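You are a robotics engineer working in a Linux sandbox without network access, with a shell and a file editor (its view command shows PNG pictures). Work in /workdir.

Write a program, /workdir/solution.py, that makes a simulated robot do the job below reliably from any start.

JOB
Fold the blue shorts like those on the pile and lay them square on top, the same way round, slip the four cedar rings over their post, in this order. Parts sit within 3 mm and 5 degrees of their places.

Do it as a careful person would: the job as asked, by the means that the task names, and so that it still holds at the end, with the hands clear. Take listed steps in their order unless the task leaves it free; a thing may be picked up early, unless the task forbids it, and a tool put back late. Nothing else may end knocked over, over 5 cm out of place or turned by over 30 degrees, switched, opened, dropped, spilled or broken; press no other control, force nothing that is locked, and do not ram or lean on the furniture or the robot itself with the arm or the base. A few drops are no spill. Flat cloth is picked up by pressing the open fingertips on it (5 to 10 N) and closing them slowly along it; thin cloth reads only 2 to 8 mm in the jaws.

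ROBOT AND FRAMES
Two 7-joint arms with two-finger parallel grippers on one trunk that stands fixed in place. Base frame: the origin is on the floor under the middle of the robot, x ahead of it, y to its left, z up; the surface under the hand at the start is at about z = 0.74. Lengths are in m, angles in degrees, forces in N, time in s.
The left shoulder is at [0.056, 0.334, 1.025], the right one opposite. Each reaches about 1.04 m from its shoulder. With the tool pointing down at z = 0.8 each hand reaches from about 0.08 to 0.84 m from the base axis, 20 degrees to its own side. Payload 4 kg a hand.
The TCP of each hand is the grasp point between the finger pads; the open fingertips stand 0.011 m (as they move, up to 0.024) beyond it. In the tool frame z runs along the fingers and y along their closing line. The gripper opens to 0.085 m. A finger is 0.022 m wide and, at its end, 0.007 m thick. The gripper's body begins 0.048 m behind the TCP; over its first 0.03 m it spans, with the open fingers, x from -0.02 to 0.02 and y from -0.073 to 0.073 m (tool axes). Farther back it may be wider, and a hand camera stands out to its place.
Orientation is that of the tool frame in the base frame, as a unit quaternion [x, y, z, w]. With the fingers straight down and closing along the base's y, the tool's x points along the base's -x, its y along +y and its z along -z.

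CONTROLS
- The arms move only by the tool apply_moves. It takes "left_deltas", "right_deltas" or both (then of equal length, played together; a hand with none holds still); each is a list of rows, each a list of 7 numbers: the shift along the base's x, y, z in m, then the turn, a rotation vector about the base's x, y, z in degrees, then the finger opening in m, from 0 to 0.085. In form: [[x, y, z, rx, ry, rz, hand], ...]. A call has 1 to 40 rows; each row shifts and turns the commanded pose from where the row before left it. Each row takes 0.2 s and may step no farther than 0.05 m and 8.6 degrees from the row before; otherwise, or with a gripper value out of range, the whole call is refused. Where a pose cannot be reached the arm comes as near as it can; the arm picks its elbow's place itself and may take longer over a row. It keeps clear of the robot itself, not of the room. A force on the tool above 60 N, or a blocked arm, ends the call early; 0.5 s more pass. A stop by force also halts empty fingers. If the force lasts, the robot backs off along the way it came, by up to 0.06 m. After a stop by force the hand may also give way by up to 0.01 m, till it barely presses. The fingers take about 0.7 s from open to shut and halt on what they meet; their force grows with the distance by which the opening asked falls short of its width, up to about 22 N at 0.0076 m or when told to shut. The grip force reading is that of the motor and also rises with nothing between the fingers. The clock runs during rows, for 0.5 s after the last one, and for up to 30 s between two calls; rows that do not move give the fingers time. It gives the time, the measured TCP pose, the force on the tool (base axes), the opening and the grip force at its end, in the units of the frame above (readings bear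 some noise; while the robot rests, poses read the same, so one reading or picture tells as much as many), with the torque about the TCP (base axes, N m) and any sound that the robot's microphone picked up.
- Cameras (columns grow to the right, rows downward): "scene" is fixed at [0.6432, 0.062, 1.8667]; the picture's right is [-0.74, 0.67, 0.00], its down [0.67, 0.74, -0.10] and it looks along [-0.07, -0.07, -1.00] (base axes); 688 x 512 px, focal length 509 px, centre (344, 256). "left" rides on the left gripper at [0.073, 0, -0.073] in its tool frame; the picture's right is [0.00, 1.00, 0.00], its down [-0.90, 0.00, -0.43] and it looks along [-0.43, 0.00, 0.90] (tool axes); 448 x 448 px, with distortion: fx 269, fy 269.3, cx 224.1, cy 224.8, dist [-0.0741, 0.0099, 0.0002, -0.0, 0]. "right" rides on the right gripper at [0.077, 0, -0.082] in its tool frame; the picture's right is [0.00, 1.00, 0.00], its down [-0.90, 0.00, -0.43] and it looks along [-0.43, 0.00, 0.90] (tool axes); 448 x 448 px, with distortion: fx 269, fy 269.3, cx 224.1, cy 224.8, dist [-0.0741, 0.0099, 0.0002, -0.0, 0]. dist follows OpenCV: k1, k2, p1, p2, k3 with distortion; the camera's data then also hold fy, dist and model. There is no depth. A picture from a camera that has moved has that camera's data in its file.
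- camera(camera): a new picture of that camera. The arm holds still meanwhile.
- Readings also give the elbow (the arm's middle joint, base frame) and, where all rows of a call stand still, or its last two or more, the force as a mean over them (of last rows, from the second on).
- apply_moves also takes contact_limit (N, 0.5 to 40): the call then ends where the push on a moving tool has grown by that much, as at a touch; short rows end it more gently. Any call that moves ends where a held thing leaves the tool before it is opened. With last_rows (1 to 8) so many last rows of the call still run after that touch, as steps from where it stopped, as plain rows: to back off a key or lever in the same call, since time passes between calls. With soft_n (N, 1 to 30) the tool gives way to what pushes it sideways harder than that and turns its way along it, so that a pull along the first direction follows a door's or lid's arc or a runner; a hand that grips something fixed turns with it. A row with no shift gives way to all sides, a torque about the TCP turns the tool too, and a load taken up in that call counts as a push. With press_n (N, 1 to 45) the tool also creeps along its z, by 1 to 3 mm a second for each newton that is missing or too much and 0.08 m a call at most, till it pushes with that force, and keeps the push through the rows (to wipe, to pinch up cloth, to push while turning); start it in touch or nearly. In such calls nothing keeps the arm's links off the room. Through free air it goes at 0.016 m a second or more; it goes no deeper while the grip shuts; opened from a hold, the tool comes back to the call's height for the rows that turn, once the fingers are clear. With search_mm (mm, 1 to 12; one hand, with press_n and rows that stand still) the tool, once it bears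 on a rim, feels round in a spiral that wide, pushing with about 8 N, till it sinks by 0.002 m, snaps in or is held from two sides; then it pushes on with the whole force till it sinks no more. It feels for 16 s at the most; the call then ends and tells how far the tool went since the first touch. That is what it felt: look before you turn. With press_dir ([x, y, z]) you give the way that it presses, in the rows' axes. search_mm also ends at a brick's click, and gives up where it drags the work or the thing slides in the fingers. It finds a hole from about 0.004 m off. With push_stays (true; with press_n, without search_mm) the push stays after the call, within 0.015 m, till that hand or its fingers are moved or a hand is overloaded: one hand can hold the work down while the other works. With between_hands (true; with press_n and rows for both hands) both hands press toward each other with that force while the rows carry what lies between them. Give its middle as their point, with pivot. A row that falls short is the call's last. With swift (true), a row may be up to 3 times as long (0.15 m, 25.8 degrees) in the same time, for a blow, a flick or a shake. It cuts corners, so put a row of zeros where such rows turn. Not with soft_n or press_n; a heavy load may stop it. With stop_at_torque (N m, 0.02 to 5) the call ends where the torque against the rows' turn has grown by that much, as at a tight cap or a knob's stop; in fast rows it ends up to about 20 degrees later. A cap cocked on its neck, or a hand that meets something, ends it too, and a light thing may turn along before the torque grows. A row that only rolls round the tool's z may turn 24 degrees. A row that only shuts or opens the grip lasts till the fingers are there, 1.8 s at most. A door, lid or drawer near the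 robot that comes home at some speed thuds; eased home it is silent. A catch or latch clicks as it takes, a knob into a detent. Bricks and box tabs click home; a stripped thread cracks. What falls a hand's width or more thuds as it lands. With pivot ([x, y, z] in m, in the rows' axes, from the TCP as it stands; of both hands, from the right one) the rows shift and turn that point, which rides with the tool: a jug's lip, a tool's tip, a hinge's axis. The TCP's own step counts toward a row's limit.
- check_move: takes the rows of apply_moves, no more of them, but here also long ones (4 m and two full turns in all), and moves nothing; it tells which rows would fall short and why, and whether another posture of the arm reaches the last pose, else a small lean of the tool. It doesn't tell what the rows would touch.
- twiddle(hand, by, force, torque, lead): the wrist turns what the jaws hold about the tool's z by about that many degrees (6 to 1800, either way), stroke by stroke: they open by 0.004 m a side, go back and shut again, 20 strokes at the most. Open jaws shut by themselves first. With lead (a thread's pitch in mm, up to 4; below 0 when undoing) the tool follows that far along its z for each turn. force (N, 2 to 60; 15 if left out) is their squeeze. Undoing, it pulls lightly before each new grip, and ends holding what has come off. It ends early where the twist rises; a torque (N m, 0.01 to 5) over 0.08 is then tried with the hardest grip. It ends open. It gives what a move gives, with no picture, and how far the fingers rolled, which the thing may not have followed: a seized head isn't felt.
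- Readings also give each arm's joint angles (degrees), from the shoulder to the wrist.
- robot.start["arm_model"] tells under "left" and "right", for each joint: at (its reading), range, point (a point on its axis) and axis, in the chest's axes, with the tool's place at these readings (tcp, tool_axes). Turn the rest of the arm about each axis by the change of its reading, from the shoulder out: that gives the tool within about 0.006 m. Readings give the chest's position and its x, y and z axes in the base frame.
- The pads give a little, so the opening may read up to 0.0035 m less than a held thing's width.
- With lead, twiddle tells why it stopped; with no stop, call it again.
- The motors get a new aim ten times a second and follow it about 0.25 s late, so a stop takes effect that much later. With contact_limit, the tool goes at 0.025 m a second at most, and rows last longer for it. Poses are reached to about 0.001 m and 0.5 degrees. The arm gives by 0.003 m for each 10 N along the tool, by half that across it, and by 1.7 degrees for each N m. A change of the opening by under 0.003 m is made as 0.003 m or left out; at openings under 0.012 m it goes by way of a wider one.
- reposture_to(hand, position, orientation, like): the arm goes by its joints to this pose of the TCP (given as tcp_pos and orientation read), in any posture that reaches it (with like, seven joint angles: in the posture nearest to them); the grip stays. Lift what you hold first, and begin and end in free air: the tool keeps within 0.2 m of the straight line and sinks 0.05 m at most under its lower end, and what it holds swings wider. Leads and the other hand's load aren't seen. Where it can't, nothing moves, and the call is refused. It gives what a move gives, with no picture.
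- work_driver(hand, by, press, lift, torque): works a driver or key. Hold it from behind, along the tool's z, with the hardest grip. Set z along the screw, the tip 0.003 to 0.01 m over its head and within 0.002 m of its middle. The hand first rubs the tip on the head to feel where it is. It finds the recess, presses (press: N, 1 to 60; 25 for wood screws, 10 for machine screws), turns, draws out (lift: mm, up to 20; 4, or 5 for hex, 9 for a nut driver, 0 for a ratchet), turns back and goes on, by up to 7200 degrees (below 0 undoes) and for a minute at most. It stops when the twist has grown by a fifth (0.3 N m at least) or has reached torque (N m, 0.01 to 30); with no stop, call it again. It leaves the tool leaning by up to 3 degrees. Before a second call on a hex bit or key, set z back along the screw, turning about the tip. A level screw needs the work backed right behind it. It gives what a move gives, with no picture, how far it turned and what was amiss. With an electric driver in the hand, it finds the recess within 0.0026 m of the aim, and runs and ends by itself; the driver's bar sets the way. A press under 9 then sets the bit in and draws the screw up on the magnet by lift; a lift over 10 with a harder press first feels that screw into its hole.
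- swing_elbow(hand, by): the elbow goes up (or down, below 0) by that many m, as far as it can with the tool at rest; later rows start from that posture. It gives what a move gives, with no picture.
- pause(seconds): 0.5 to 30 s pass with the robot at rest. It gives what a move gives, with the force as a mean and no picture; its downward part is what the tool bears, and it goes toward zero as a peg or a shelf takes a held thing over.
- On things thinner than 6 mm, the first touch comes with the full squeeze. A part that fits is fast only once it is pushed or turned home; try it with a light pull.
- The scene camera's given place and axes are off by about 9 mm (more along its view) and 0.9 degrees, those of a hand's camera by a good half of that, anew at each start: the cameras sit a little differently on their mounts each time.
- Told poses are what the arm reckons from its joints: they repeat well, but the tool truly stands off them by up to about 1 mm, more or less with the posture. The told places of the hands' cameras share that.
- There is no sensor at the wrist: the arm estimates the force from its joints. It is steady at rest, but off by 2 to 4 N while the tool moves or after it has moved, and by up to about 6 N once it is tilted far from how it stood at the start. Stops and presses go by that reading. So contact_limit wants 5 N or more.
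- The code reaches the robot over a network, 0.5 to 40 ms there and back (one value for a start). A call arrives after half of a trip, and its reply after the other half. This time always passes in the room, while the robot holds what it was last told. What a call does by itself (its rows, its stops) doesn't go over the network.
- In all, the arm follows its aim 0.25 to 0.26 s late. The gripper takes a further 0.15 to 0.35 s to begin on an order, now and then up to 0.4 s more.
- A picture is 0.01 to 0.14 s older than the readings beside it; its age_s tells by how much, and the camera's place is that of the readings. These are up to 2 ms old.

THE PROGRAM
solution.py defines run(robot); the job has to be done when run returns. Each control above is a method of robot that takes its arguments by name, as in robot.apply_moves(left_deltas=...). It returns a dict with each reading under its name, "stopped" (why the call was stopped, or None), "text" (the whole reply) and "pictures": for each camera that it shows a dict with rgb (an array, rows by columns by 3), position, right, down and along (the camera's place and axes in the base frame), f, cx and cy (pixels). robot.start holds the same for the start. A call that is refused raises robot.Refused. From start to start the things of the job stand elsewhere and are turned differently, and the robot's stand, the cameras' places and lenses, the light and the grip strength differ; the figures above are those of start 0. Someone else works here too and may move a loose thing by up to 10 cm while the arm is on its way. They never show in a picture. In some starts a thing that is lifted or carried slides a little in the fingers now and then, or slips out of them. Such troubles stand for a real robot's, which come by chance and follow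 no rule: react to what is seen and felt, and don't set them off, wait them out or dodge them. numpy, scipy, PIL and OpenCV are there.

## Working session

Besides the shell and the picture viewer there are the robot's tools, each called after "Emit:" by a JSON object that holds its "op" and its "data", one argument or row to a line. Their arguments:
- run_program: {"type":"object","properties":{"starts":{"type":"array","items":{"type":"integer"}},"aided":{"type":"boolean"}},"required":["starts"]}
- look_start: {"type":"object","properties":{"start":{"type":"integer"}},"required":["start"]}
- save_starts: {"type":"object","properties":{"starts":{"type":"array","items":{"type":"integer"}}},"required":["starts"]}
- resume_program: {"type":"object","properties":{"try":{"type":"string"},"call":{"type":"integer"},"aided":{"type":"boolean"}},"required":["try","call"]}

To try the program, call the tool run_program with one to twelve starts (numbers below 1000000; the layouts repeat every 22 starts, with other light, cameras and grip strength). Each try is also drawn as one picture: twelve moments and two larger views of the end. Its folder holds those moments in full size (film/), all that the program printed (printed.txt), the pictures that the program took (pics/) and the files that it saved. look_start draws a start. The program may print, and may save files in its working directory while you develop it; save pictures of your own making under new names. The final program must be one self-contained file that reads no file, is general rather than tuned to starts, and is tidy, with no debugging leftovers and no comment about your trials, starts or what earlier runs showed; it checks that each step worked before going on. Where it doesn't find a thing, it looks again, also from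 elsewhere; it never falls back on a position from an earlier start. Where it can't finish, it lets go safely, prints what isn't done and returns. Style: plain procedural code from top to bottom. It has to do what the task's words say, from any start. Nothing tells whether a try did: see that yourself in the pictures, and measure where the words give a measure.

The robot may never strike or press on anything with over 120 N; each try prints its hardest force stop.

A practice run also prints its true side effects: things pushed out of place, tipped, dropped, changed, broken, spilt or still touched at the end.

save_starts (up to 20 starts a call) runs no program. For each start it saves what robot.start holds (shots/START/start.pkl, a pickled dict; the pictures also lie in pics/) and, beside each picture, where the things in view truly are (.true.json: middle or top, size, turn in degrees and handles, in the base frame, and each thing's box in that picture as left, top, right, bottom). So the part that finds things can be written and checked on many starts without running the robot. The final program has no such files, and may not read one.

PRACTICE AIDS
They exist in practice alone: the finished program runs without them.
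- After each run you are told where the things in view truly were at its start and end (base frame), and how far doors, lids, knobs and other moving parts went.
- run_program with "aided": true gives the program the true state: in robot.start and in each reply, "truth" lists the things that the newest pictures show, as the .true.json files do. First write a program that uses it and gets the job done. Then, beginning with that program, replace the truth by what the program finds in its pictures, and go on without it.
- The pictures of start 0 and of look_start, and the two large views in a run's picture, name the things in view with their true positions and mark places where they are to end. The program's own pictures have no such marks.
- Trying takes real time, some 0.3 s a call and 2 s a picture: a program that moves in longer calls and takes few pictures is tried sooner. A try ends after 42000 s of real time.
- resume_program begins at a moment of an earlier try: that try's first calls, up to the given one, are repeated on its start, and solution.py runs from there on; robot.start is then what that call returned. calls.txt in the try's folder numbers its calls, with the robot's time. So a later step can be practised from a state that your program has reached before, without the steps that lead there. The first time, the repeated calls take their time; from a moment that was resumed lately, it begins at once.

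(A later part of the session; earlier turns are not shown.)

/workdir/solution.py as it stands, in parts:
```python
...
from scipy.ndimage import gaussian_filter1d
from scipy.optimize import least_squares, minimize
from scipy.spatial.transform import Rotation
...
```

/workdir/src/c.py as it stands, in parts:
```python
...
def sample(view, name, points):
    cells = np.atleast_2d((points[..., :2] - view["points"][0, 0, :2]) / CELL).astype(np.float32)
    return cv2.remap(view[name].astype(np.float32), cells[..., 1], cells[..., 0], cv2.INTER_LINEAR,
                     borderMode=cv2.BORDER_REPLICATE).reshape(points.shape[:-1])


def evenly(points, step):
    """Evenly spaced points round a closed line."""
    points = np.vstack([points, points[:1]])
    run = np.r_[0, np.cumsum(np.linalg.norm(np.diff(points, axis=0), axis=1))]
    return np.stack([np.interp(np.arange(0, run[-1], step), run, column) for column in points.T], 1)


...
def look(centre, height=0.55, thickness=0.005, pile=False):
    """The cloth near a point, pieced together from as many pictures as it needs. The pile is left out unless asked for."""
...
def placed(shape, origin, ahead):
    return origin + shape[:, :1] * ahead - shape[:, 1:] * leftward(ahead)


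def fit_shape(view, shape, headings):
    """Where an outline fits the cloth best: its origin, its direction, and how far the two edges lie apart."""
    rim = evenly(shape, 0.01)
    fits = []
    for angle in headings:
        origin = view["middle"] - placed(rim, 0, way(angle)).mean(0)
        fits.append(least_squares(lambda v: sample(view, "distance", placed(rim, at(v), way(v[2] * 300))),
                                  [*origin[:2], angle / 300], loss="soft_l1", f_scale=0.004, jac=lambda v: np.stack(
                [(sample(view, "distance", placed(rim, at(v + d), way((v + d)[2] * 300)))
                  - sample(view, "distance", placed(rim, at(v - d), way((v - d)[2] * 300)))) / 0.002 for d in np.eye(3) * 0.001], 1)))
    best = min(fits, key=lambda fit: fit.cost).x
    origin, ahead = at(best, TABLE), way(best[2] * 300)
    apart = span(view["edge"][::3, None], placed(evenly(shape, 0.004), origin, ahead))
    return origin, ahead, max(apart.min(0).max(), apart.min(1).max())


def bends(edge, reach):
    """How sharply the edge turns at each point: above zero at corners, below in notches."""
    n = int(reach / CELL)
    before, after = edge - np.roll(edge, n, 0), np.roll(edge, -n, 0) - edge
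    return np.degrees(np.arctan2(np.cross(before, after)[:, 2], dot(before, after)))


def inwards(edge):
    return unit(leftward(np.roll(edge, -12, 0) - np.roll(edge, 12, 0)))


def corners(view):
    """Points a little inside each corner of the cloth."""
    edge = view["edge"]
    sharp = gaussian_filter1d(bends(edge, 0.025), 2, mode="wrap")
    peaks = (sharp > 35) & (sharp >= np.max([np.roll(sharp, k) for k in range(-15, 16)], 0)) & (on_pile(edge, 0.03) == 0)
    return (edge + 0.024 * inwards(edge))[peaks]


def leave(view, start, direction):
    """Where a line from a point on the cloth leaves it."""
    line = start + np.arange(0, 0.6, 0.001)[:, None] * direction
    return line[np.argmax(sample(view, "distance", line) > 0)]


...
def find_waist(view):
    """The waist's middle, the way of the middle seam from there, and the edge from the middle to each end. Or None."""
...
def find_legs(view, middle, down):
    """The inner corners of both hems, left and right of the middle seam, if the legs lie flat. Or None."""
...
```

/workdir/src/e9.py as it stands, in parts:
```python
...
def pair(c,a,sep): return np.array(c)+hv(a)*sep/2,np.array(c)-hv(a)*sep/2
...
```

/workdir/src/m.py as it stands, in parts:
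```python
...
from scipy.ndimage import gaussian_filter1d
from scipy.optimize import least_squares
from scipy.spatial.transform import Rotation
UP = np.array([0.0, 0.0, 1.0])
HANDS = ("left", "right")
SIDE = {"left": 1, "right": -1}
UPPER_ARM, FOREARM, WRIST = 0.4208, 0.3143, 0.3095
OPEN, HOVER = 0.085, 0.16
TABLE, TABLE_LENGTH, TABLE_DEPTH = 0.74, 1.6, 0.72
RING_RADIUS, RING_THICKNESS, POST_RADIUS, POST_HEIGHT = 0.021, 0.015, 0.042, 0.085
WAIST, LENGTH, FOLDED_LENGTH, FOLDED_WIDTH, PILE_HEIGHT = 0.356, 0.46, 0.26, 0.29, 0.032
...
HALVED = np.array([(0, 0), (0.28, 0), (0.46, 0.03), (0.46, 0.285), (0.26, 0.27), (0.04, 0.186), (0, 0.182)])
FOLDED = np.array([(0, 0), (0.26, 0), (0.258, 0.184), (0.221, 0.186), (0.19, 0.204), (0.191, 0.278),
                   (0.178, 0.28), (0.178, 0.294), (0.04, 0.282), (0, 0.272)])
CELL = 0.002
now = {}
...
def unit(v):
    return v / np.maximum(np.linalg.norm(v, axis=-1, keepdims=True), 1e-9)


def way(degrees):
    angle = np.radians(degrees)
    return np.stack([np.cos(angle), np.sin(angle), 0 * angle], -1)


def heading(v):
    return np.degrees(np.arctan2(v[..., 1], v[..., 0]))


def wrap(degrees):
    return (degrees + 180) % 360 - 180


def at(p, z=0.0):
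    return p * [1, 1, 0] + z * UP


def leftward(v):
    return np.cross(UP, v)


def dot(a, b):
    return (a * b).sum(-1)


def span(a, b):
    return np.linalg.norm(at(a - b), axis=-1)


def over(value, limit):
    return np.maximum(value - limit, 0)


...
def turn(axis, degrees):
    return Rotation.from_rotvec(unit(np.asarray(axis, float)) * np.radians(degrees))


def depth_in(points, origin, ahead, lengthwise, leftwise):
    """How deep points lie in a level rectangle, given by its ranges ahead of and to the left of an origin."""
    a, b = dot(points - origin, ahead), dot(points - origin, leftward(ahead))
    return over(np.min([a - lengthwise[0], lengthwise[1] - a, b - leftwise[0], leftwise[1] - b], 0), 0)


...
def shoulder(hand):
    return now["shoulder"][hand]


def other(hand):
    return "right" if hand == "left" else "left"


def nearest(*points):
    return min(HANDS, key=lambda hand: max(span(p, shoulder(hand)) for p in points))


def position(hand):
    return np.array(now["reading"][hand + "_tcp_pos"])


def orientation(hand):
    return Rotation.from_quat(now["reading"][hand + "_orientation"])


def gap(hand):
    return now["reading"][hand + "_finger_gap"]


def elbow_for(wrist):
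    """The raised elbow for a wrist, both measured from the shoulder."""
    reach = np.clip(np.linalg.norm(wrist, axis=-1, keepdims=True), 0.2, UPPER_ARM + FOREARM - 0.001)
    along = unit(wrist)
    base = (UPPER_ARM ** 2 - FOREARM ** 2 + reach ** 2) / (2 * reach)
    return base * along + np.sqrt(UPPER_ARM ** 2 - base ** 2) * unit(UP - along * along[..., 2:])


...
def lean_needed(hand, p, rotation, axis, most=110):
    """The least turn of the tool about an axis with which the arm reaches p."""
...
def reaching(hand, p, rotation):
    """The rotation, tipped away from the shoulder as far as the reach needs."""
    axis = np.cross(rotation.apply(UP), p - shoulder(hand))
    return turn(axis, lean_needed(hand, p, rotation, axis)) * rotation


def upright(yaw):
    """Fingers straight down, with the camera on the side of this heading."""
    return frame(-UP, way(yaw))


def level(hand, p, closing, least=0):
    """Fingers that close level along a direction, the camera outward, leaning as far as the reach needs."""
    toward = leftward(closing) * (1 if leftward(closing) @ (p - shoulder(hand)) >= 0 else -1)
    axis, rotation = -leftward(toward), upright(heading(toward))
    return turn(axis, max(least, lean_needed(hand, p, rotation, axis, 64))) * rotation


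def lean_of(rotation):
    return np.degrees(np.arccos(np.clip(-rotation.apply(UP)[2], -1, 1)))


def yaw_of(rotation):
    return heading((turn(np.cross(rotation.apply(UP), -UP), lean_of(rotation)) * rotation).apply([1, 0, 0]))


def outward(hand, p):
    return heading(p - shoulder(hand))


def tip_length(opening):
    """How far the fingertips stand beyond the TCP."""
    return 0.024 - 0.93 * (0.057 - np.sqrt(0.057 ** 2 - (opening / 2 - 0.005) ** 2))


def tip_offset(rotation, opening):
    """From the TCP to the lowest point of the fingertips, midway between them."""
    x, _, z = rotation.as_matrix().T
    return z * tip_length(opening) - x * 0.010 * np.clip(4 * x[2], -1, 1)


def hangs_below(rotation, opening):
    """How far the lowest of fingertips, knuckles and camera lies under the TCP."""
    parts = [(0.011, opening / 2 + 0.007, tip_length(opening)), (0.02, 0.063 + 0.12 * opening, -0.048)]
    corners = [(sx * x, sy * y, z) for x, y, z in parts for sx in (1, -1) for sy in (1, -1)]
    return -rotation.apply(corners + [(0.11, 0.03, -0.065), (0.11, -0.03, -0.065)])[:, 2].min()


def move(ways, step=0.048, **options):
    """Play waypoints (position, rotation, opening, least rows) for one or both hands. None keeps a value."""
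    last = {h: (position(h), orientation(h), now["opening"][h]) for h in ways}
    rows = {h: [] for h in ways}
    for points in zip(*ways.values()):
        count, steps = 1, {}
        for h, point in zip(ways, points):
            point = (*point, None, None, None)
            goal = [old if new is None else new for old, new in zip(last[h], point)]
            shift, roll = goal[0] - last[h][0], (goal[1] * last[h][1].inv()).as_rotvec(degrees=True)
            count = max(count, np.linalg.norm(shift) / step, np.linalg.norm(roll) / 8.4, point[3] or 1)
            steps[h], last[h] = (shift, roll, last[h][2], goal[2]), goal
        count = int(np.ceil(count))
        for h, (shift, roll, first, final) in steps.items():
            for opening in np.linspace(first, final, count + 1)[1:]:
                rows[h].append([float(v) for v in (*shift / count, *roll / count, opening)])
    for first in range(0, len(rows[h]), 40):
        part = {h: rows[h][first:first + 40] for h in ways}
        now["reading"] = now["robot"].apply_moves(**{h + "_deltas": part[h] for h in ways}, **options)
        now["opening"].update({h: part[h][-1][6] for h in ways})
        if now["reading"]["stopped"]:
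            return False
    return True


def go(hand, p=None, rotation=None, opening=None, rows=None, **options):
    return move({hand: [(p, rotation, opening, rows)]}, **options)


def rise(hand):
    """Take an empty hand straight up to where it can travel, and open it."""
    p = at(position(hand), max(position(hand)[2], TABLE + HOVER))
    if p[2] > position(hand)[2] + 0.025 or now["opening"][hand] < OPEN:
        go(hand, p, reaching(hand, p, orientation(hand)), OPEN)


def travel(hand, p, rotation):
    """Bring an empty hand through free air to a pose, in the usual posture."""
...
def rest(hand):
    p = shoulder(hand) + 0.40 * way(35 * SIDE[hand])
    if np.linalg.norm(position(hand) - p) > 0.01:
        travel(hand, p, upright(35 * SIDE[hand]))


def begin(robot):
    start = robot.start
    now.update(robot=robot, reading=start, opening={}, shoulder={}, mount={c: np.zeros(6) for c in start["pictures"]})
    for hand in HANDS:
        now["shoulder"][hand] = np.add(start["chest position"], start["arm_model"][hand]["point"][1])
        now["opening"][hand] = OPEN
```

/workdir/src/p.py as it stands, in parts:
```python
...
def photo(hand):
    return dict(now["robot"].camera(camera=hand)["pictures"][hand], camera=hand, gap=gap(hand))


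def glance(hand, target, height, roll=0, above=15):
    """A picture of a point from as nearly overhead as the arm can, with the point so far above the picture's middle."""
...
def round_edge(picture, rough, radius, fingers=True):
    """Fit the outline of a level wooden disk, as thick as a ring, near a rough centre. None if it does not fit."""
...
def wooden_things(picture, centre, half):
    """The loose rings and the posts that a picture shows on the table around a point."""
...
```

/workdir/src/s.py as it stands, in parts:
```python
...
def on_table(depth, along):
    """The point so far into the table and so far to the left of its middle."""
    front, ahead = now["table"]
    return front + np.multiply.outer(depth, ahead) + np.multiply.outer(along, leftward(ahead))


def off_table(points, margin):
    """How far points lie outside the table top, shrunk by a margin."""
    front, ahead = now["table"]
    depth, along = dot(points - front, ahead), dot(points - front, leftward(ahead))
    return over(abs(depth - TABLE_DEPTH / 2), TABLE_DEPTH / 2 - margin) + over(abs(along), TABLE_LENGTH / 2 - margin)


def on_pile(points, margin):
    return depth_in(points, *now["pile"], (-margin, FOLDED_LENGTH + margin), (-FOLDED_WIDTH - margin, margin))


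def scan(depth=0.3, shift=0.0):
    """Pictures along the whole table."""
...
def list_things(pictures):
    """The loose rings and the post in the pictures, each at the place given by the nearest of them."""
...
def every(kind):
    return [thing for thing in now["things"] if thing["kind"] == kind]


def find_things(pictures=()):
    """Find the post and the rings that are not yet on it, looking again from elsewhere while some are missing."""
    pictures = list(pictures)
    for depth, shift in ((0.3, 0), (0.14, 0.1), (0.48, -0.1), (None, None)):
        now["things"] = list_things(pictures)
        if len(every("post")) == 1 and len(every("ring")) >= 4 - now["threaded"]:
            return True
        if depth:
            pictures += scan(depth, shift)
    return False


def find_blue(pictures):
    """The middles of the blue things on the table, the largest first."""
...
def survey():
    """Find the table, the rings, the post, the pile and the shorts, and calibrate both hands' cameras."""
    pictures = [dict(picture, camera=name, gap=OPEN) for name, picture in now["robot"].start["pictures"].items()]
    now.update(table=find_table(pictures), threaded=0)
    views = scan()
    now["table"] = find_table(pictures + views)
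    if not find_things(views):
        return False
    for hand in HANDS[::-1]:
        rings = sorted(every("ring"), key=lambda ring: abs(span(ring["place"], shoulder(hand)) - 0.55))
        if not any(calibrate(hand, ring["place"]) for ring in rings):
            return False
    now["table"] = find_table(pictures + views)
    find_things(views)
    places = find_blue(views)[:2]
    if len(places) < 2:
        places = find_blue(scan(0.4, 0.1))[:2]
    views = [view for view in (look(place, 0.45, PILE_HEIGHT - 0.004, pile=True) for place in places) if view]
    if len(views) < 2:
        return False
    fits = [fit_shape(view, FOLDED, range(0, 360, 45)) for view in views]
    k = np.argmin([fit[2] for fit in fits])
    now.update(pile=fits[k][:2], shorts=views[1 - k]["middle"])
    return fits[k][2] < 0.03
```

```bash
cd /workdir; python - <<'E'
import re
s=open('src/c.py').read()
a=s.index('def fit_shape'); b=s.index('def bends')
s=s[:a]+'''def fit_shape(view, shape, headings):
    """Where an outline fits the cloth best: its origin, its direction, and how far the two edges lie apart at most."""
    rim = evenly(shape, 0.004)

    def misfit(pose):
        return np.hypot(sample(view, "distance", placed(rim, at(pose), way(pose[2]))), 0.003).sum()

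    fits = []
    for angle in headings:
        pose = at(view["middle"] - placed(rim, 0, way(angle)).mean(0), angle)
        simplex = pose + np.vstack([np.zeros(3), np.diag([0.015, 0.015, 8])])
        fits.append(minimize(misfit, pose, method="Nelder-Mead", options=dict(initial_simplex=simplex, xatol=0.02, fatol=1e-4)))
    pose = min(fits, key=lambda fit: fit.fun).x
    origin, ahead = at(pose, TABLE), way(pose[2])
    apart = span(view["edge"][::3, None], placed(rim, origin, ahead))
    return origin, ahead, max(apart.min(0).max(), apart.min(1).max())


'''+s[b:]
open('src/c.py','w').write(s)
s=open('src/m.py').read()
s=s.replace('import least_squares','import least_squares, minimize')
s=s.replace('''        if now["reading"]["stopped"]:
            return False
    return True
''','''        if now["reading"]["stopped"]:
            return False
    return all(np.linalg.norm(position(h) - last[h][0]) < 0.025 for h in ways)
''')
open('src/m.py','w').write(s)
s=open('src/s.py').read()
s=s.replace('def find_things(pictures=()):','def find_things(pictures):').replace('    pictures = list(pictures)\n','')
s=s.replace('shorts=views[1 - k]["middle"]','shorts=views[1 - k]["edge"]')
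open('src/s.py','w').write(s)
E
cat > src/r.py <<'E'


# ---------------------------------------------------------------- moving rings and post

def stretch(hand, a, b):
    """How hard it is for a hand to carry a thing between two places without tipping it; over 0.1 it may not manage."""
    a, b = span(a, shoulder(hand)), span(b, shoulder(hand))
    far = np.maximum(a, b)
    return 0.2 * over(far, 0.6) + 3 * (over(far, 0.92) + over(abs(a - b), 0.36) + over(0.35, np.minimum(a, b)))


def free_spot(thing, allowed):
    """The hand and the allowed spot that suit best for putting a thing aside."""
    spots = on_table(np.arange(0.07, 0.56, 0.02)[:, None], np.arange(-0.66, 0.67, 0.02)).reshape(-1, 3)
    free = allowed(spots) & (on_pile(spots, 0.07) == 0)
    for neighbour in now["things"]:
        if neighbour is not thing:
            free &= span(spots, neighbour["place"]) > (0.085 if neighbour["kind"] == thing["kind"] else 0.12)
    cost = 10 * ~free + 0.1 * span(spots, thing["place"]) + off_table(spots, 0.12)
    cost += 0.7 * np.minimum(*(stretch(hand, spots, now["home"]) for hand in HANDS))
    costs = np.array([cost + stretch(hand, spots, thing["place"]) for hand in HANDS])
    hand, k = np.unravel_index(costs.argmin(), costs.shape)
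    return HANDS[hand], at(spots[k], thing["place"][2])


def leaning_out(hand, p, lean):
    return turn(way(outward(hand, p) - 90), lean) * upright(outward(hand, p))


def peek(place, rotation):
    """Where the tool, so turned, shows its camera a place just beyond the fingers."""
    sight, camera = rotation.apply([[-0.1, 0, 1], [0.075, 0, -0.078]])
    return place - camera + sight * (TABLE + HOVER + camera[2] - place[2]) / sight[2]


def spot(picture, thing):
    """Where a picture shows a thing now, or None."""
    others = [t["place"] for t in every(thing["kind"]) if t is not thing]
    found = [p for p in wooden_things(picture, thing["place"], 0.25)[thing["kind"]] if all(span(p, o) > 0.025 for o in others)]
    return min(found, key=lambda p: span(p, thing["place"]), default=None)


def pick_up(hand, thing, goal):
    """Grip a ring or the post's pin, leaning enough to reach the goal as well."""
    ring = thing["kind"] == "ring"
    rest(other(hand))
    for twist in (0, 0, 0, 45, -45, 80):
        place = thing["place"]
        lean = max(lean_of(level(hand, at(p, TABLE + z), way(outward(hand, p) + 90))) for p in (place, goal) for z in (0.02, 0.12))
        rotation = level(hand, at(place, TABLE + 0.02), way(outward(hand, place) + 90 + ring * twist), lean)
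        travel(hand, peek(place, rotation), rotation)
        found = spot(photo(hand), thing)
        close = found is not None and span(found, place) < 0.025
        found = spot(glance(hand, place, 0.45), thing) if found is None else found
        if found is None:
            return False
        thing["place"] = found
        if not close:
            continue
        width = 2 * RING_RADIUS if ring else 0.011
        grip = found - rotation.apply(UP) * (tip_length(width) - 0.010)
        grip[2] = TABLE + (0.002 if ring else 0.052) - tip_offset(rotation, width)[2]
        go(hand, at(grip, grip[2] + 0.07), rotation, 0.065)
        if (not ring or go(hand, grip + 0.02 * UP)) and go(hand, grip, contact_limit=10):
            go(hand, opening=max(width - 0.012, 0))
            if abs(gap(hand) - width) < 0.006:
                return True
            go(hand, opening=0.065)
        rise(hand)
    return False


def swing_to(hand, goal, rotation, height):
    """Carry a thing round the shoulder at a height of the TCP, turning only about the vertical."""
    start, first = position(hand), orientation(hand)
    swing = wrap(outward(hand, goal) - outward(hand, start))
    roll = wrap(yaw_of(rotation) - yaw_of(first))
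    points = []
    for part in np.linspace(0, 1, 2 + int(abs(swing) / 15)):
        radius = (1 - part) * span(start, shoulder(hand)) + part * span(goal, shoulder(hand))
        p = at(shoulder(hand) + radius * way(outward(hand, start) + part * swing), height)
        points.append((p, turn(UP, part * roll) * first))
    return move({hand: points + [(goal, rotation)]}) and gap(hand) > now["opening"][hand] + 0.005


def put_down(hand, thing, hold, goal):
    """Set a thing on the table; hold leads from the thing to the TCP. It is carried low unless something tall lies on the way."""
    roll = turn(UP, wrap(outward(hand, goal) - yaw_of(orientation(hand))))
    end = goal + roll.apply(hold)
    line = np.linspace(position(hand), end, 30)
    clear = 0.11 if thing["kind"] == "ring" else 0.055
    tall = np.vstack([now["shorts"], placed(evenly(FOLDED, 0.02), *now["pile"])] + [t["place"] for t in every("post") if t is not thing])
    lift = 0.11 if span(line[:, None], tall).min() < clear else 0.03
    done = swing_to(hand, end + 0.012 * UP, roll * orientation(hand), max(end[2] + lift, position(hand)[2]))
    if done:
        go(hand, end - 0.001 * UP, contact_limit=7)
        thing["place"] = goal
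    go(hand, opening=0.065)
    rise(hand)
    return done


def shift(hand, thing, goal):
    """Move a thing across the table. If it is missed or lost, find everything again."""
    if pick_up(hand, thing, goal):
        if thing["kind"] == "post" and not now["parked"]:
            now.update(home=thing["place"], parked=True)
        if put_down(hand, thing, position(hand) - thing["place"], goal):
            return True
    find_things([])
    return False


def in_the_way(points):
    """Whether points lie where the shorts will be spread, folded and carried."""
    front, ahead = now["table"]
    side = leftward(ahead) * np.sign((now["shorts"].mean(0) - now["pile"][0]) @ leftward(ahead))
    edge, along = dot(placed(FOLDED, *now["pile"]) - front, side).max(), dot(points - front, side)
    return (along > edge - 0.18) & (along < min(edge + 0.82, TABLE_LENGTH / 2 - 0.25)) | (on_pile(points, 0.1) > 0)


def make_room():
    """Put the post and the rings aside."""
    now.update(home=every("post")[0]["place"], parked=False)
    for attempt in range(12):
        crowd = [thing for thing in now["things"] if in_the_way(thing["place"])]
        if not crowd:
            return True
        hand, goal = free_spot(crowd[0], lambda spots: ~in_the_way(spots))
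        shift(hand, crowd[0], goal)
    return False


def return_post():
    """Put the post back where it stood."""
    for attempt in range(5):
        if not every("post"):
            return False
        post = every("post")[0]
        hand = min(HANDS, key=lambda hand: stretch(hand, post["place"], now["home"]))
        if not now["parked"] or span(post["place"], now["home"]) < 0.015:
            return True
        if shift(hand, post, now["home"]):
            found = spot(glance(hand, now["home"], 0.3), post)
            if found is None:
                find_things([])
            else:
                post["place"] = found
    return False


def thread(hand, ring, post):
    """Slip one ring over the post."""
    if not pick_up(hand, ring, post["place"]):
        return False
    hold = position(hand) - ring["place"]
    for attempt in range(5):
        roll = turn(UP, wrap(outward(hand, post["place"]) - yaw_of(orientation(hand))))
        rotation, hold = roll * orientation(hand), roll.apply(hold)
        if not swing_to(hand, peek(post["place"], rotation), rotation, TABLE + HOVER):
            rise(hand)
            return False
        picture = photo(hand)
        found, expected = spot(picture, post), post["place"]
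        if found is None:
            break
        post["place"] = found
        if span(found, expected) > 0.02:
            continue
        centre = round_edge(picture, position(hand) - hold, RING_RADIUS, fingers=False)
        hold = hold if centre is None else position(hand) - centre
        seat = TABLE + max((now["threaded"] + 1.7) * RING_THICKNESS, 0.04)
        if go(hand, at(found, TABLE + POST_HEIGHT + 0.016) + hold, rotation):
            go(hand, at(found, seat) + hold, contact_limit=7)
        if gap(hand) < 0.035:
            rise(hand)
            return False
        if (position(hand) - hold)[2] < TABLE + POST_HEIGHT - 0.006:
            go(hand, opening=0.065)
            rise(hand)
            now["things"] = [thing for thing in now["things"] if thing is not ring]
            travel(hand, peek(found, rotation), rotation)
            picture = photo(hand)
            after = spot(picture, post)
            done = after is not None and span(after, found) < 0.015 and spot(picture, {"kind": "ring", "place": found}) is None
            now["threaded"] += done
            return done
    put_down(hand, ring, hold, ring["place"])
    return False


def thread_rings():
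    """Slip all rings over the post; one that no hand can take there directly is first brought nearer."""
    for attempt in range(16):
        if not every("ring"):
            now["things"] = list_things(scan())
            now["threaded"] = min(now["threaded"], 4 - len(every("ring")))
        if not every("ring") or not every("post"):
            break
        post = every("post")[0]
        now["home"] = post["place"]
        ring = min(every("ring"), key=lambda ring: span(ring["place"], post["place"]))
        hand = min(HANDS, key=lambda hand: stretch(hand, ring["place"], post["place"]))
        if stretch(hand, ring["place"], post["place"]) > 0.1:
            hand, goal = free_spot(ring, lambda spots: np.minimum(*(stretch(h, spots, post["place"]) for h in HANDS)) < 0.07)
            shift(hand, ring, goal)
        elif not thread(hand, ring, post):
            now["threaded"] = 4 - len(every("ring")) if find_things([]) else now["threaded"]
    return now["threaded"] == 4
E
cat > src/l.py <<'E'


# ---------------------------------------------------------------- planning two-handed moves

def strain(hand, p, closing=None):
    """How far points on the table are beyond the easy reach of fingers that close along a direction."""
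    d = at(p - shoulder(hand))
    along = 0 if closing is None else dot(d, closing)
    across = np.sqrt(over(dot(d, d), along ** 2))
    return over(np.sqrt(along ** 2 + over(across, 0.26) ** 2 + 0.008), 0.70) + over(0.34, np.linalg.norm(d, axis=-1))


def arm_points(hand, p):
    """Points from the gripper to the elbow, with the tool at p and leaning as little as it can."""
    d = p - shoulder(hand)
    far = np.linalg.norm(d, axis=-1, keepdims=True)
    lean = over(np.arcsin(d[..., 2:] / far) + np.arcsin(np.clip((far ** 2 + WRIST ** 2 - 0.72 ** 2) / (2 * WRIST * far), -1, 1)), 0)
    wrist = d - WRIST * (np.sin(lean) * unit(at(d)) - np.cos(lean) * UP)
    elbow = elbow_for(wrist)
    points = [d + part * (wrist - d) for part in (0.12, 0.4, 0.7, 1)] + [wrist + part * (elbow - wrist) for part in (0.33, 0.67, 1)]
    return (shoulder(hand) + np.stack(points, -2)).astype(np.float32)


def crowding(places):
    """How much too close the arms come with the hands at these places."""
    left, right = (arm_points(hand, places[hand]) for hand in HANDS)
    apart = np.linalg.norm(left[..., :, None, :] - right[..., None, :, :], axis=-1).min((-1, -2))
    return over(0.19, apart) + over(places["right"][..., 1], places["left"][..., 1])


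def plan_lay(lead, width, length, breadth, then):
    """The best way to lay down cloth that hangs from both hands, with lead on the left as they go forward.

    Returns the cost, the point between the hands at the end, and the direction of travel. The cloth trails by length
    and reaches out by breadth to each side; then(point) prices what is to be done with it next.
    """
    depth, along, angle = np.meshgrid(np.arange(0.03, 0.6, 0.02), np.arange(-0.46, 0.6, 0.02), np.arange(0, 360, 7.5))
    place, forward = on_table(depth.ravel(), along.ravel()), way(angle.ravel())
    sides = {lead: width / 2, other(lead): -width / 2}

    def point(back, side, height=0.0):
        return place - back * forward + side * leftward(forward) + height * UP

    cost = 0
    for hand, side in sides.items():
        start, end = point(length, side), point(0, side)
        far, depth = span(start, shoulder(hand)), dot(start - now["table"][0], now["table"][1])
        cost += 8 * (strain(hand, end) + off_table(end, 0.03) + over(depth, 0.61) + over(0.36, far)) + 5 * over(far, 1.0)
        cost += 0.5 * over(span(point(length + 0.08, side), shoulder(hand)), 1.0) + 0.1 * over(span(end, shoulder(hand)), 0.7)
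        cost += 8 * on_pile(end, 0.06)
    for back in (0, length / 3, 2 * length / 3, length):
        for side in np.array([-1, -0.5, 0, 0.5, 1]) * (width / 2 + (breadth - width / 2) * min(0.3 + 1.3 * back / length, 1)):
            cost += off_table(point(back, side), 0.01) + 0.05 * off_table(point(back, side), 0.08)
            cost += 2 * on_pile(point(back, side), 0.02) + 0.1 * on_pile(point(back, side), 0.06)
    for thing in now["things"]:
        cost += 3 * depth_in(thing["place"], place, forward, (-length - 0.1, 0.12), (-breadth - 0.07, breadth + 0.07))
    keep = np.argsort(cost)[:9000]
    place, forward, cost = place[keep], forward[keep], cost[keep]
    cost += then(point)
    for part in (0, 0.5, 1):
        cost += 4 * crowding({hand: point(part * length, side, part * length + 0.03) for hand, side in sides.items()})
    return cost.min(), place[cost.argmin()], forward[cost.argmin()]


def pile_hand():
    return nearest(*placed(FOLDED, *now["pile"]))


def plan_halving(lead):
    """Lay the shorts hanging from their middle line, waist in the lead hand, where one hand can fold and take them."""
    def then(point):
        waist, landing, fold = point(0.09, 0.23), point(0.09, -0.3), point(0.13, -0.03)
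        along = unit(waist - landing)
        flip = [sum(8 * strain(hand, p, along) + 0.5 * over(span(p, shoulder(hand)), 0.68) for p in (waist, landing)) for hand in HANDS]
        take = 8 * strain(pile_hand(), fold, along) + over(span(fold, shoulder(pile_hand())), 0.66)
        return np.minimum(*flip) + take + 3 * (on_pile(landing, 0.11) + on_pile(waist, 0.06) + off_table(landing, 0.1))

    return plan_lay(lead, 0.40, 0.25, 0.24, then)


def halving_cost(lead, middle, hems):
    """The cost of taking the flat shorts by the waist's middle with the lead hand, and by the hems with the other."""
    down = unit(hems - middle)
    return (8 * (strain(lead, middle, down) + strain(other(lead), hems, leftward(down)))
            + 4 * crowding({lead: at(middle, TABLE + 0.03), other(lead): at(hems, TABLE + 0.03)}))


def plan_spreading(lead, line=None):
    """Lay the shorts hanging from their waist where they can be halved next. The hands' line now has this heading."""
    def then(point):
        cost = np.minimum(*(halving_cost(hand, point(0, 0), point(0.43, 0)) + now["halving"][hand][0] for hand in HANDS))
        return cost + (0 if line is None else 0.0006 * abs(wrap(heading(SIDE[lead] * (point(0, 1) - point(0, 0))) - line)))

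    return plan_lay(lead, 0.30, 0.44, 0.29, then)


def plan_opening(lead, width):
    """Lay the shorts hanging from any two corners so that their far end can be taken and spread next."""
    cost, _, onward = now["spreading"][other(lead)]

    def then(point):
        reach = strain(lead, point(0.38, 0.06)) + strain(lead, point(0.22, 0.19))
        reach += strain(other(lead), point(0.38, -0.06)) + strain(other(lead), point(0.22, -0.19))
        return cost + 3 * reach + 0.001 * abs(wrap(heading(point(1, 0) - point(0, 0)) - heading(onward)))

    return plan_lay(lead, width, 0.42, max(0.23, width / 2 + 0.05), then)
E
cat > src/f.py <<'E'


# ---------------------------------------------------------------- handling the cloth

WAIST_BITE, FOLD_BITE, FOLD_TILT, HANG_TILT, END_TILT = 0.035, 0.04, 12, 10, 50


def grip_way(hand, point, inward, opening, bite=0.0, tilt=0):
    """Waypoints that press the open fingertips on the cloth, and waypoints that close them.

    Without a bite both fingers close on the point. With one, the point is on the cloth's edge: the inner finger stays
    that far inside while the outer one sweeps along the table and gathers all layers.
    """
    tipping = turn(leftward(inward), -tilt)
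    rotation = tipping * level(hand, at(point, TABLE + 0.05), inward)

    def tcp(width):
        sweep = inward * (bite - width - 0.004) + tipping.apply(inward) * (width / 2 + 0.004) - 0.0015 * UP
        return at(point, TABLE + 0.001) + (sweep if bite else 0) - tip_offset(rotation, width)

    down = [(tcp(opening) + height * UP, rotation, opening, rows) for height, rows in ((0.05, 1), (0.008, 2), (0, 1))]
    return down, [(tcp(width), rotation, width) for width in np.linspace(opening, 0.014, 4)[1:]] + [(None, None, 0.0)]


def hover(hand, p, rotation):
    above = at(p, TABLE + HOVER)
    return travel(hand, above, reaching(hand, above, rotation))


def holds(hand):
    return now["opening"][hand] == 0 and 0.0012 < gap(hand) < 0.032


def let_go(aways):
    """Open, and draw each hand off the cloth along its direction."""
    ways = {}
    for hand, away in aways.items():
        p, clear = position(hand), at(position(hand) + 0.05 * away, max(position(hand)[2], TABLE + HOVER))
        ways[hand] = [(None, None, min(gap(hand) + 0.028, OPEN)), (p + 0.04 * away + 0.018 * UP,),
                      (clear, reaching(hand, clear, orientation(hand)), OPEN)]
    move(ways)


def grip(ways):
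    """Take the cloth with each hand along its waypoints. If any hand misses, all let go."""
    for hand in sorted(HANDS, key=lambda hand: hand == now["looked"], reverse=True):
        hover(hand, *ways[hand][0][0][:2]) if hand in ways else rest(hand)
    if move({hand: ways[hand][0] for hand in ways}) or all(position(hand)[2] < TABLE + 0.06 for hand in ways):
        move({hand: ways[hand][1] for hand in ways})
    if all(holds(hand) for hand in ways):
        return True
    let_go({hand: np.zeros(3) for hand in ways})
    return False


def carry(ways):
    """Play waypoints with cloth in hand. After a stop, go on with the rest, so that the cloth still comes down gently."""
    whole = True
    while not move(ways) and any(holds(hand) for hand in ways):
        reached = np.argmin(sum(np.linalg.norm(np.array([p[0] for p in ways[hand]]) - position(hand), axis=1) for hand in ways))
        ways, whole = {hand: points[reached + 1:] for hand, points in ways.items()}, False
        if not all(ways.values()):
            break
    return whole and all(holds(hand) for hand in ways)


def within_reach(hand, p, toward):
    """The point, moved toward another until the arm can hold cloth there."""
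    for q in np.linspace(p, at(toward, p[2]), 40):
        if 0.36 < span(q, shoulder(hand)) and np.linalg.norm(q - shoulder(hand)) < 1.015 and dot(q - now["table"][0], now["table"][1]) < 0.63:
            break
    return q


def lay(lead, plan, width, lengths):
    """Lift the cloth with both hands till it hangs free, then lower it on a slope so that it comes to lie flat behind them."""
    _, place, forward = plan
    middle, line = (position("left") + position("right")) / 2, position("left") - position("right")
    first, last = (wrap(heading(v) - 90) + 90 for v in (line, SIDE[lead] * leftward(forward)))
    ends = {hand: place + SIDE[hand] * width / 2 * way(last) for hand in HANDS}
    run = max(lengths.values()) + 0.08
    run = min(span(within_reach(hand, ends[hand] - run * forward + lengths[hand] * UP, ends[hand]), ends[hand]) for hand in HANDS)
    stages = [(middle + part * (place - run * forward - middle), first + part * (last - first), width + part2 * (span(line, 0) - width), hang)
              for part, part2, hang in ((0, 1, 0.35), (0.15, 0.5, 0.8), (0.45, 0, 1), (0.75, 0, 1), (1, 0, 1))]
    stages += [(place - part * run * forward, last, width, hang) for part, hang in ((0.8, 0.83), (0.55, 0.56), (0.28, 0.28), (0, 0))]
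    ways = {}
    for hand in HANDS:
        yaw = outward(hand, position(hand)) + wrap(yaw_of(orientation(hand)) - outward(hand, position(hand)))
        ways[hand] = []
        for centre, angle, apart, hang in stages:
            p = at(centre + SIDE[hand] * apart / 2 * way(angle), TABLE + 0.03 + hang * (lengths[hand] + 0.02))
            p = within_reach(hand, p, shoulder(hand) + 0.7 * way(outward(hand, p)))
            rotation = reaching(hand, p, upright(outward(hand, p) + np.clip(yaw + angle - first - outward(hand, p), -140, 140)))
            ways[hand].append((at(p, max(p[2], TABLE + 0.006 + hangs_below(rotation, 0.035))), rotation))
    done = carry(ways)
    let_go({hand: unit(0.6 * forward + SIDE[hand] * way(last)) for hand in HANDS})
    now["shorts"] = np.array([place - 0.5 * max(lengths.values()) * forward])
    return done


def pinch_way(hand, point, closing, opening):
    """A pinch that closes along the given direction if the arm can manage that, else as near to it as it can."""
    easiest = wrap(2 * (outward(hand, point) + 90 - heading(closing))) / 2
    for part in np.linspace(0, 1, 10):
        inward = way(heading(closing) + part * easiest)
        if lean_of(level(hand, at(point, TABLE + 0.05), inward)) < 56 and strain(hand, point, inward) < 0.015:
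            break
    return grip_way(hand, point, inward, opening)


def drag(point, goal):
    """Pull the shorts over the table by one corner."""
    hand = nearest(point, goal)
    if grip({hand: pinch_way(hand, point, unit(at(goal - point)), 0.05)}):
        points = [at(p, TABLE + z) for p, z in ((point, 0.08), (goal, 0.07), (goal, 0.045))]
        carry({hand: [(p, reaching(hand, p, upright(yaw_of(orientation(hand))))) for p in points]})
        let_go({hand: unit(at(goal - point))})


def taking_cost(points):
    return 8 * sum(strain(hand, points[hand]) for hand in HANDS) + 4 * crowding({h: at(points[h], TABLE + 0.03) for h in HANDS})


def fetch(points):
    """If a hand can't reach its point, drag that point nearer with the other hand."""
    hand = max(HANDS, key=lambda hand: strain(hand, points[hand]))
    if strain(hand, points[hand]) < 0.025:
        return False
    spots = on_table(np.arange(0.06, 0.5, 0.02)[:, None], np.arange(-0.4, 0.5, 0.02)).reshape(-1, 3)
    cost = 10 * (over(span(spots, shoulder(hand)), 0.92) + strain(other(hand), spots) + on_pile(spots, 0.08)) + span(spots, points[hand])
    drag(points[hand], spots[cost.argmin()])
    return True


def open_out(view, tries):
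    """Hang the shorts from two corners that lie far apart, and lay them down again. Later tries take other corners."""
    found = corners(view)
    found = found if len(found) > 2 else (view["edge"] + 0.024 * inwards(view["edge"]))[::60]
    pairs = [min(({"left": a, "right": b}, {"left": b, "right": a}), key=taking_cost) for k, a in enumerate(found) for b in found[:k]]
    pairs.sort(key=lambda pair: 0.1 * taking_cost(pair) - min(span(*pair.values()), 0.5))
    points = pairs[tries // 2 % 3 % len(pairs)]
    if fetch(points):
        return
    width = np.clip(span(*points.values()), 0.26, 0.42)
    plans = {lead: plan_opening(lead, width) for lead in HANDS}
    lead = min(HANDS, key=lambda hand: plans[hand][0])
    if grip({hand: pinch_way(hand, points[hand], way(outward(hand, points[hand]) + 90), 0.05) for hand in HANDS}):
        lay(lead, plans[lead], width, dict.fromkeys(HANDS, 0.44))


def spread(view, halves):
    """Hang the shorts from both ends of the waistband and lay them flat, the same face up.

    Where the band's end is tucked under, only the upper layer is taken, a little way in, so that the tuck falls out.
    """
    picks, width = [], -0.02
    for sense, half in zip((1, -1), halves):
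        whole = len(half) * CELL > 0.43 * WAIST
        k = max(len(half) - (11 if whole else 21), 14)
        along = unit(half[min(k + 3, len(half) - 1)] - half[max(k - 14, 0)]) if len(half) > 14 else unit(half[-1] - half[0])
        picks.append((half[min(k, len(half) - 1)] + (0.017 if whole else 0.028) * sense * leftward(along), along, 0.04))
        width += k * CELL
    options = []
    for lead in HANDS:
        points = {lead: picks[0][0], other(lead): picks[1][0]}
        plan = plan_spreading(lead, heading(points["left"] - points["right"]))
        options.append((taking_cost(points) + plan[0], lead, points, plan))
    _, lead, points, plan = min(options, key=lambda option: option[0])
    if not fetch(points) and grip({lead: pinch_way(lead, *picks[0]), other(lead): pinch_way(other(lead), *picks[1])}):
        lay(lead, plan, np.clip(width, 0.2, 0.295), dict.fromkeys(HANDS, 0.44))


def halve(middle, legs):
    """Fold the flat shorts lengthwise: hang them from their middle line and lay them down sideways."""
    down = unit(at((legs[0] + legs[1]) / 2 - middle))
    tips = [corner - 0.022 * down + side * 0.02 * leftward(down) for corner, side in zip(legs, (1, -1))]
    across = unit(at(tips[1] - tips[0]))
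    across = across if span(*tips) > 0.04 and abs(across @ down) < 0.45 else -leftward(down)
    lead = min(HANDS, key=lambda hand: halving_cost(hand, middle, tips[0]) + now["halving"][hand][0])
    hand, hems = other(lead), (tips[0] + tips[1]) / 2
    if halving_cost(lead, middle, hems) > 0.25:
        return None
    if span(*tips) > OPEN + 0.004:
        hems = tips[1] - across * OPEN / 2
        press, _ = grip_way(hand, tips[0], across, OPEN, OPEN, 6)
        slid = press[-1][0] + across * (span(*tips) - OPEN)
        hover(hand, *press[0][:2])
        move({hand: press + [(slid, None, None, 3), (slid + 0.03 * UP,)]})
    opening = np.clip(span(*tips), 0.06, OPEN)
    if not grip({lead: grip_way(lead, middle, down, WAIST_BITE + 0.02, WAIST_BITE, 3), hand: grip_way(hand, hems, across, opening)}):
        return False
    return lay(lead, now["halving"][lead], span(position("left"), position("right")) - 0.004, {lead: 0.19, hand: 0.25})


def edge_pose(hand, tip, rotation, inward, tilt):
    """The pose that holds the cloth's edge at tip, with the fingers tilted toward inward."""
    rotation = turn(leftward(inward), -tilt) * rotation
    rotation = reaching(hand, tip - 0.02 * rotation.apply(UP), rotation)
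    p = tip - tip_length(0.01) * rotation.apply(UP)
    return at(p, max(p[2], TABLE + 0.002 + hangs_below(rotation, 0.04))), rotation


def fold_across(view, origin, ahead):
    """Turn the waist half over onto the legs, till it reaches past the hems as on the pile."""
    waist = leave(view, origin + 0.1 * ahead - 0.09 * leftward(ahead), -ahead)
    hem = leave(view, origin + 0.3 * ahead - 0.14 * leftward(ahead), ahead)
    run = (hem - waist) @ ahead + 0.07 - 2 * WAIST_BITE
    start = at(waist + WAIST_BITE * ahead, TABLE + 0.008)
    hand = nearest(start, start + run * ahead)
    if not grip({hand: grip_way(hand, waist, ahead, WAIST_BITE + 0.02, WAIST_BITE, 6)}):
        return False
    rotation = level(hand, at(waist, TABLE + 0.05), ahead)
    parts = np.array([0.05, 0.2, 0.35, 0.5, 0.65, 0.8, 0.93, 1])
    heights = 0.45 * run * (1 - abs(2 * parts - 1) ** 1.3) ** (1 / 1.3)
    done = carry({hand: [edge_pose(hand, start + part * run * ahead + height * UP, rotation, ahead, 6 - 46 * part)
                         for part, height in zip(parts, heights)]})
    let_go({hand: ahead})
    now["shorts"] = np.array([start + 0.75 * run * ahead])
    return done


def stack(view, origin, inward):
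    """Take the folded shorts by the middle of their cross fold and lay them on the pile from its far edge to its near one."""
    hand, (corner, ahead) = pile_hand(), now["pile"]
    fold = leave(view, origin + 0.1 * inward - 0.132 * leftward(inward), -inward)
    if not grip({hand: grip_way(hand, fold, inward, FOLD_BITE + 0.02, FOLD_BITE, FOLD_TILT)}):
        return False
    rotation = level(hand, at(fold, TABLE + 0.05), inward)
    goal = corner + FOLD_BITE * ahead - 0.132 * leftward(ahead) + (PILE_HEIGHT + 0.012) * UP
    roll = wrap(yaw_of(rotation) + heading(ahead) - heading(inward) - outward(hand, goal))
    roll += wrap(outward(hand, goal) - outward(hand, fold)) - wrap(yaw_of(rotation) - outward(hand, fold))
    hang = FOLDED_LENGTH - FOLD_BITE + 0.015
    lifted, above = at(fold + 0.13 * inward, goal[2] + hang), goal + 0.12 * ahead + hang * UP
    stages = [(at(fold + 0.06 * inward, TABLE + 0.1), 0, FOLD_TILT), (lifted, 0, HANG_TILT)]
    stages += [(lifted + part * (above - lifted), part, HANG_TILT) for part in (0.33, 0.67, 1)]
    stages += [(goal + (hang + 0.02) * ahead + hang * UP, 1, HANG_TILT)]
    stages += [(goal + part * (hang + 0.02) * ahead + height * hang * UP, 1, END_TILT + part * (HANG_TILT - END_TILT))
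               for part, height in ((0.8, 0.8), (0.55, 0.5), (0.3, 0.24), (0.12, 0.07), (0, 0))]
    points = []
    for tip, part, tilt in stages:
        turned, along = turn(UP, part * roll) * rotation, turn(UP, part * roll).apply(inward)
        if part == 1:
            tilt += lean_needed(hand, tip, turn(leftward(along), -tilt) * turned, -leftward(along), int(95 - tilt))
        points.append(edge_pose(hand, tip, turned, along, tilt))
    done = carry({hand: points[:6]}) and carry({hand: points[6:]})
    let_go({hand: -ahead})
    return done


def find_shorts(height, thickness):
    """Look at the shorts where they should be, or else search the table."""
    view = look(now["shorts"].mean(0), height, thickness)
    if view is None:
        places = [p for p in find_blue(scan()) if on_pile(p, 0) == 0]
        view = look(places[0]) if places else None
    if view:
        now["shorts"] = view["edge"]
    return view


def fold_shorts():
    """Work the shorts from a heap to the pile. Each step is judged by the next look, and a bad one is undone."""
    now["halving"] = {hand: plan_halving(hand) for hand in HANDS}
    now["spreading"] = {hand: plan_spreading(hand) for hand in HANDS}
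    folds = tries = 0
    for step in range(STEPS):
        view = find_shorts(*((0.55, 0.005), (0.48, 0.008), (0.42, 0.012))[folds])
        if view is None:
            return False
        if folds == 2:
            origin, ahead, misfit = fit_shape(view, FOLDED, range(0, 360, 45))
            if misfit < 0.08:
                if stack(view, origin, ahead):
                    return True
                continue
        if folds >= 1:
            origin, ahead, misfit = fit_shape(view, HALVED, range(0, 360, 45))
            if misfit < 0.07:
                folds = 1 + fold_across(view, origin, ahead)
                continue
        waist = find_waist(view)
        legs = waist and find_legs(view, *waist[:2])
        folds = halve(waist[0], legs) if legs else None
        if folds is None and waist and sum(map(len, waist[2])) * CELL > 0.24:
            spread(view, waist[2])
        elif folds is None:
            open_out(view, tries)
            tries += 1
        folds = int(bool(folds))
    return False
E
cat > src/z.py <<'E'


# ---------------------------------------------------------------- the job

def run(robot):
    begin(robot)
    if not survey():
        print("Not done: the shorts, the pile, the post or the rings were not found; nothing was moved.")
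    else:
        make_room()
        if not fold_shorts():
            print("Not done: the shorts do not lie folded on the pile.")
        if not return_post():
            print("Not done: the post is not back in its place.")
        if not thread_rings():
            print("Not done: not all four rings are on the post.")
    for hand in HANDS:
        rise(hand)
    for hand in HANDS:
        rest(hand)
E
sed -i 's/^CELL = 0.002/CELL, STEPS = 0.002, 30/' src/m.py
sed -i 's/^    return dict(now\["robot"\].camera(camera=hand)/    now["looked"] = hand\n&/' src/p.py; grep -n -A3 "^def photo" src/p.py
```

```text
5:def photo(hand):
6-    now["looked"] = hand
7-    return dict(now["robot"].camera(camera=hand)["pictures"][hand], camera=hand, gap=gap(hand))
8-
```

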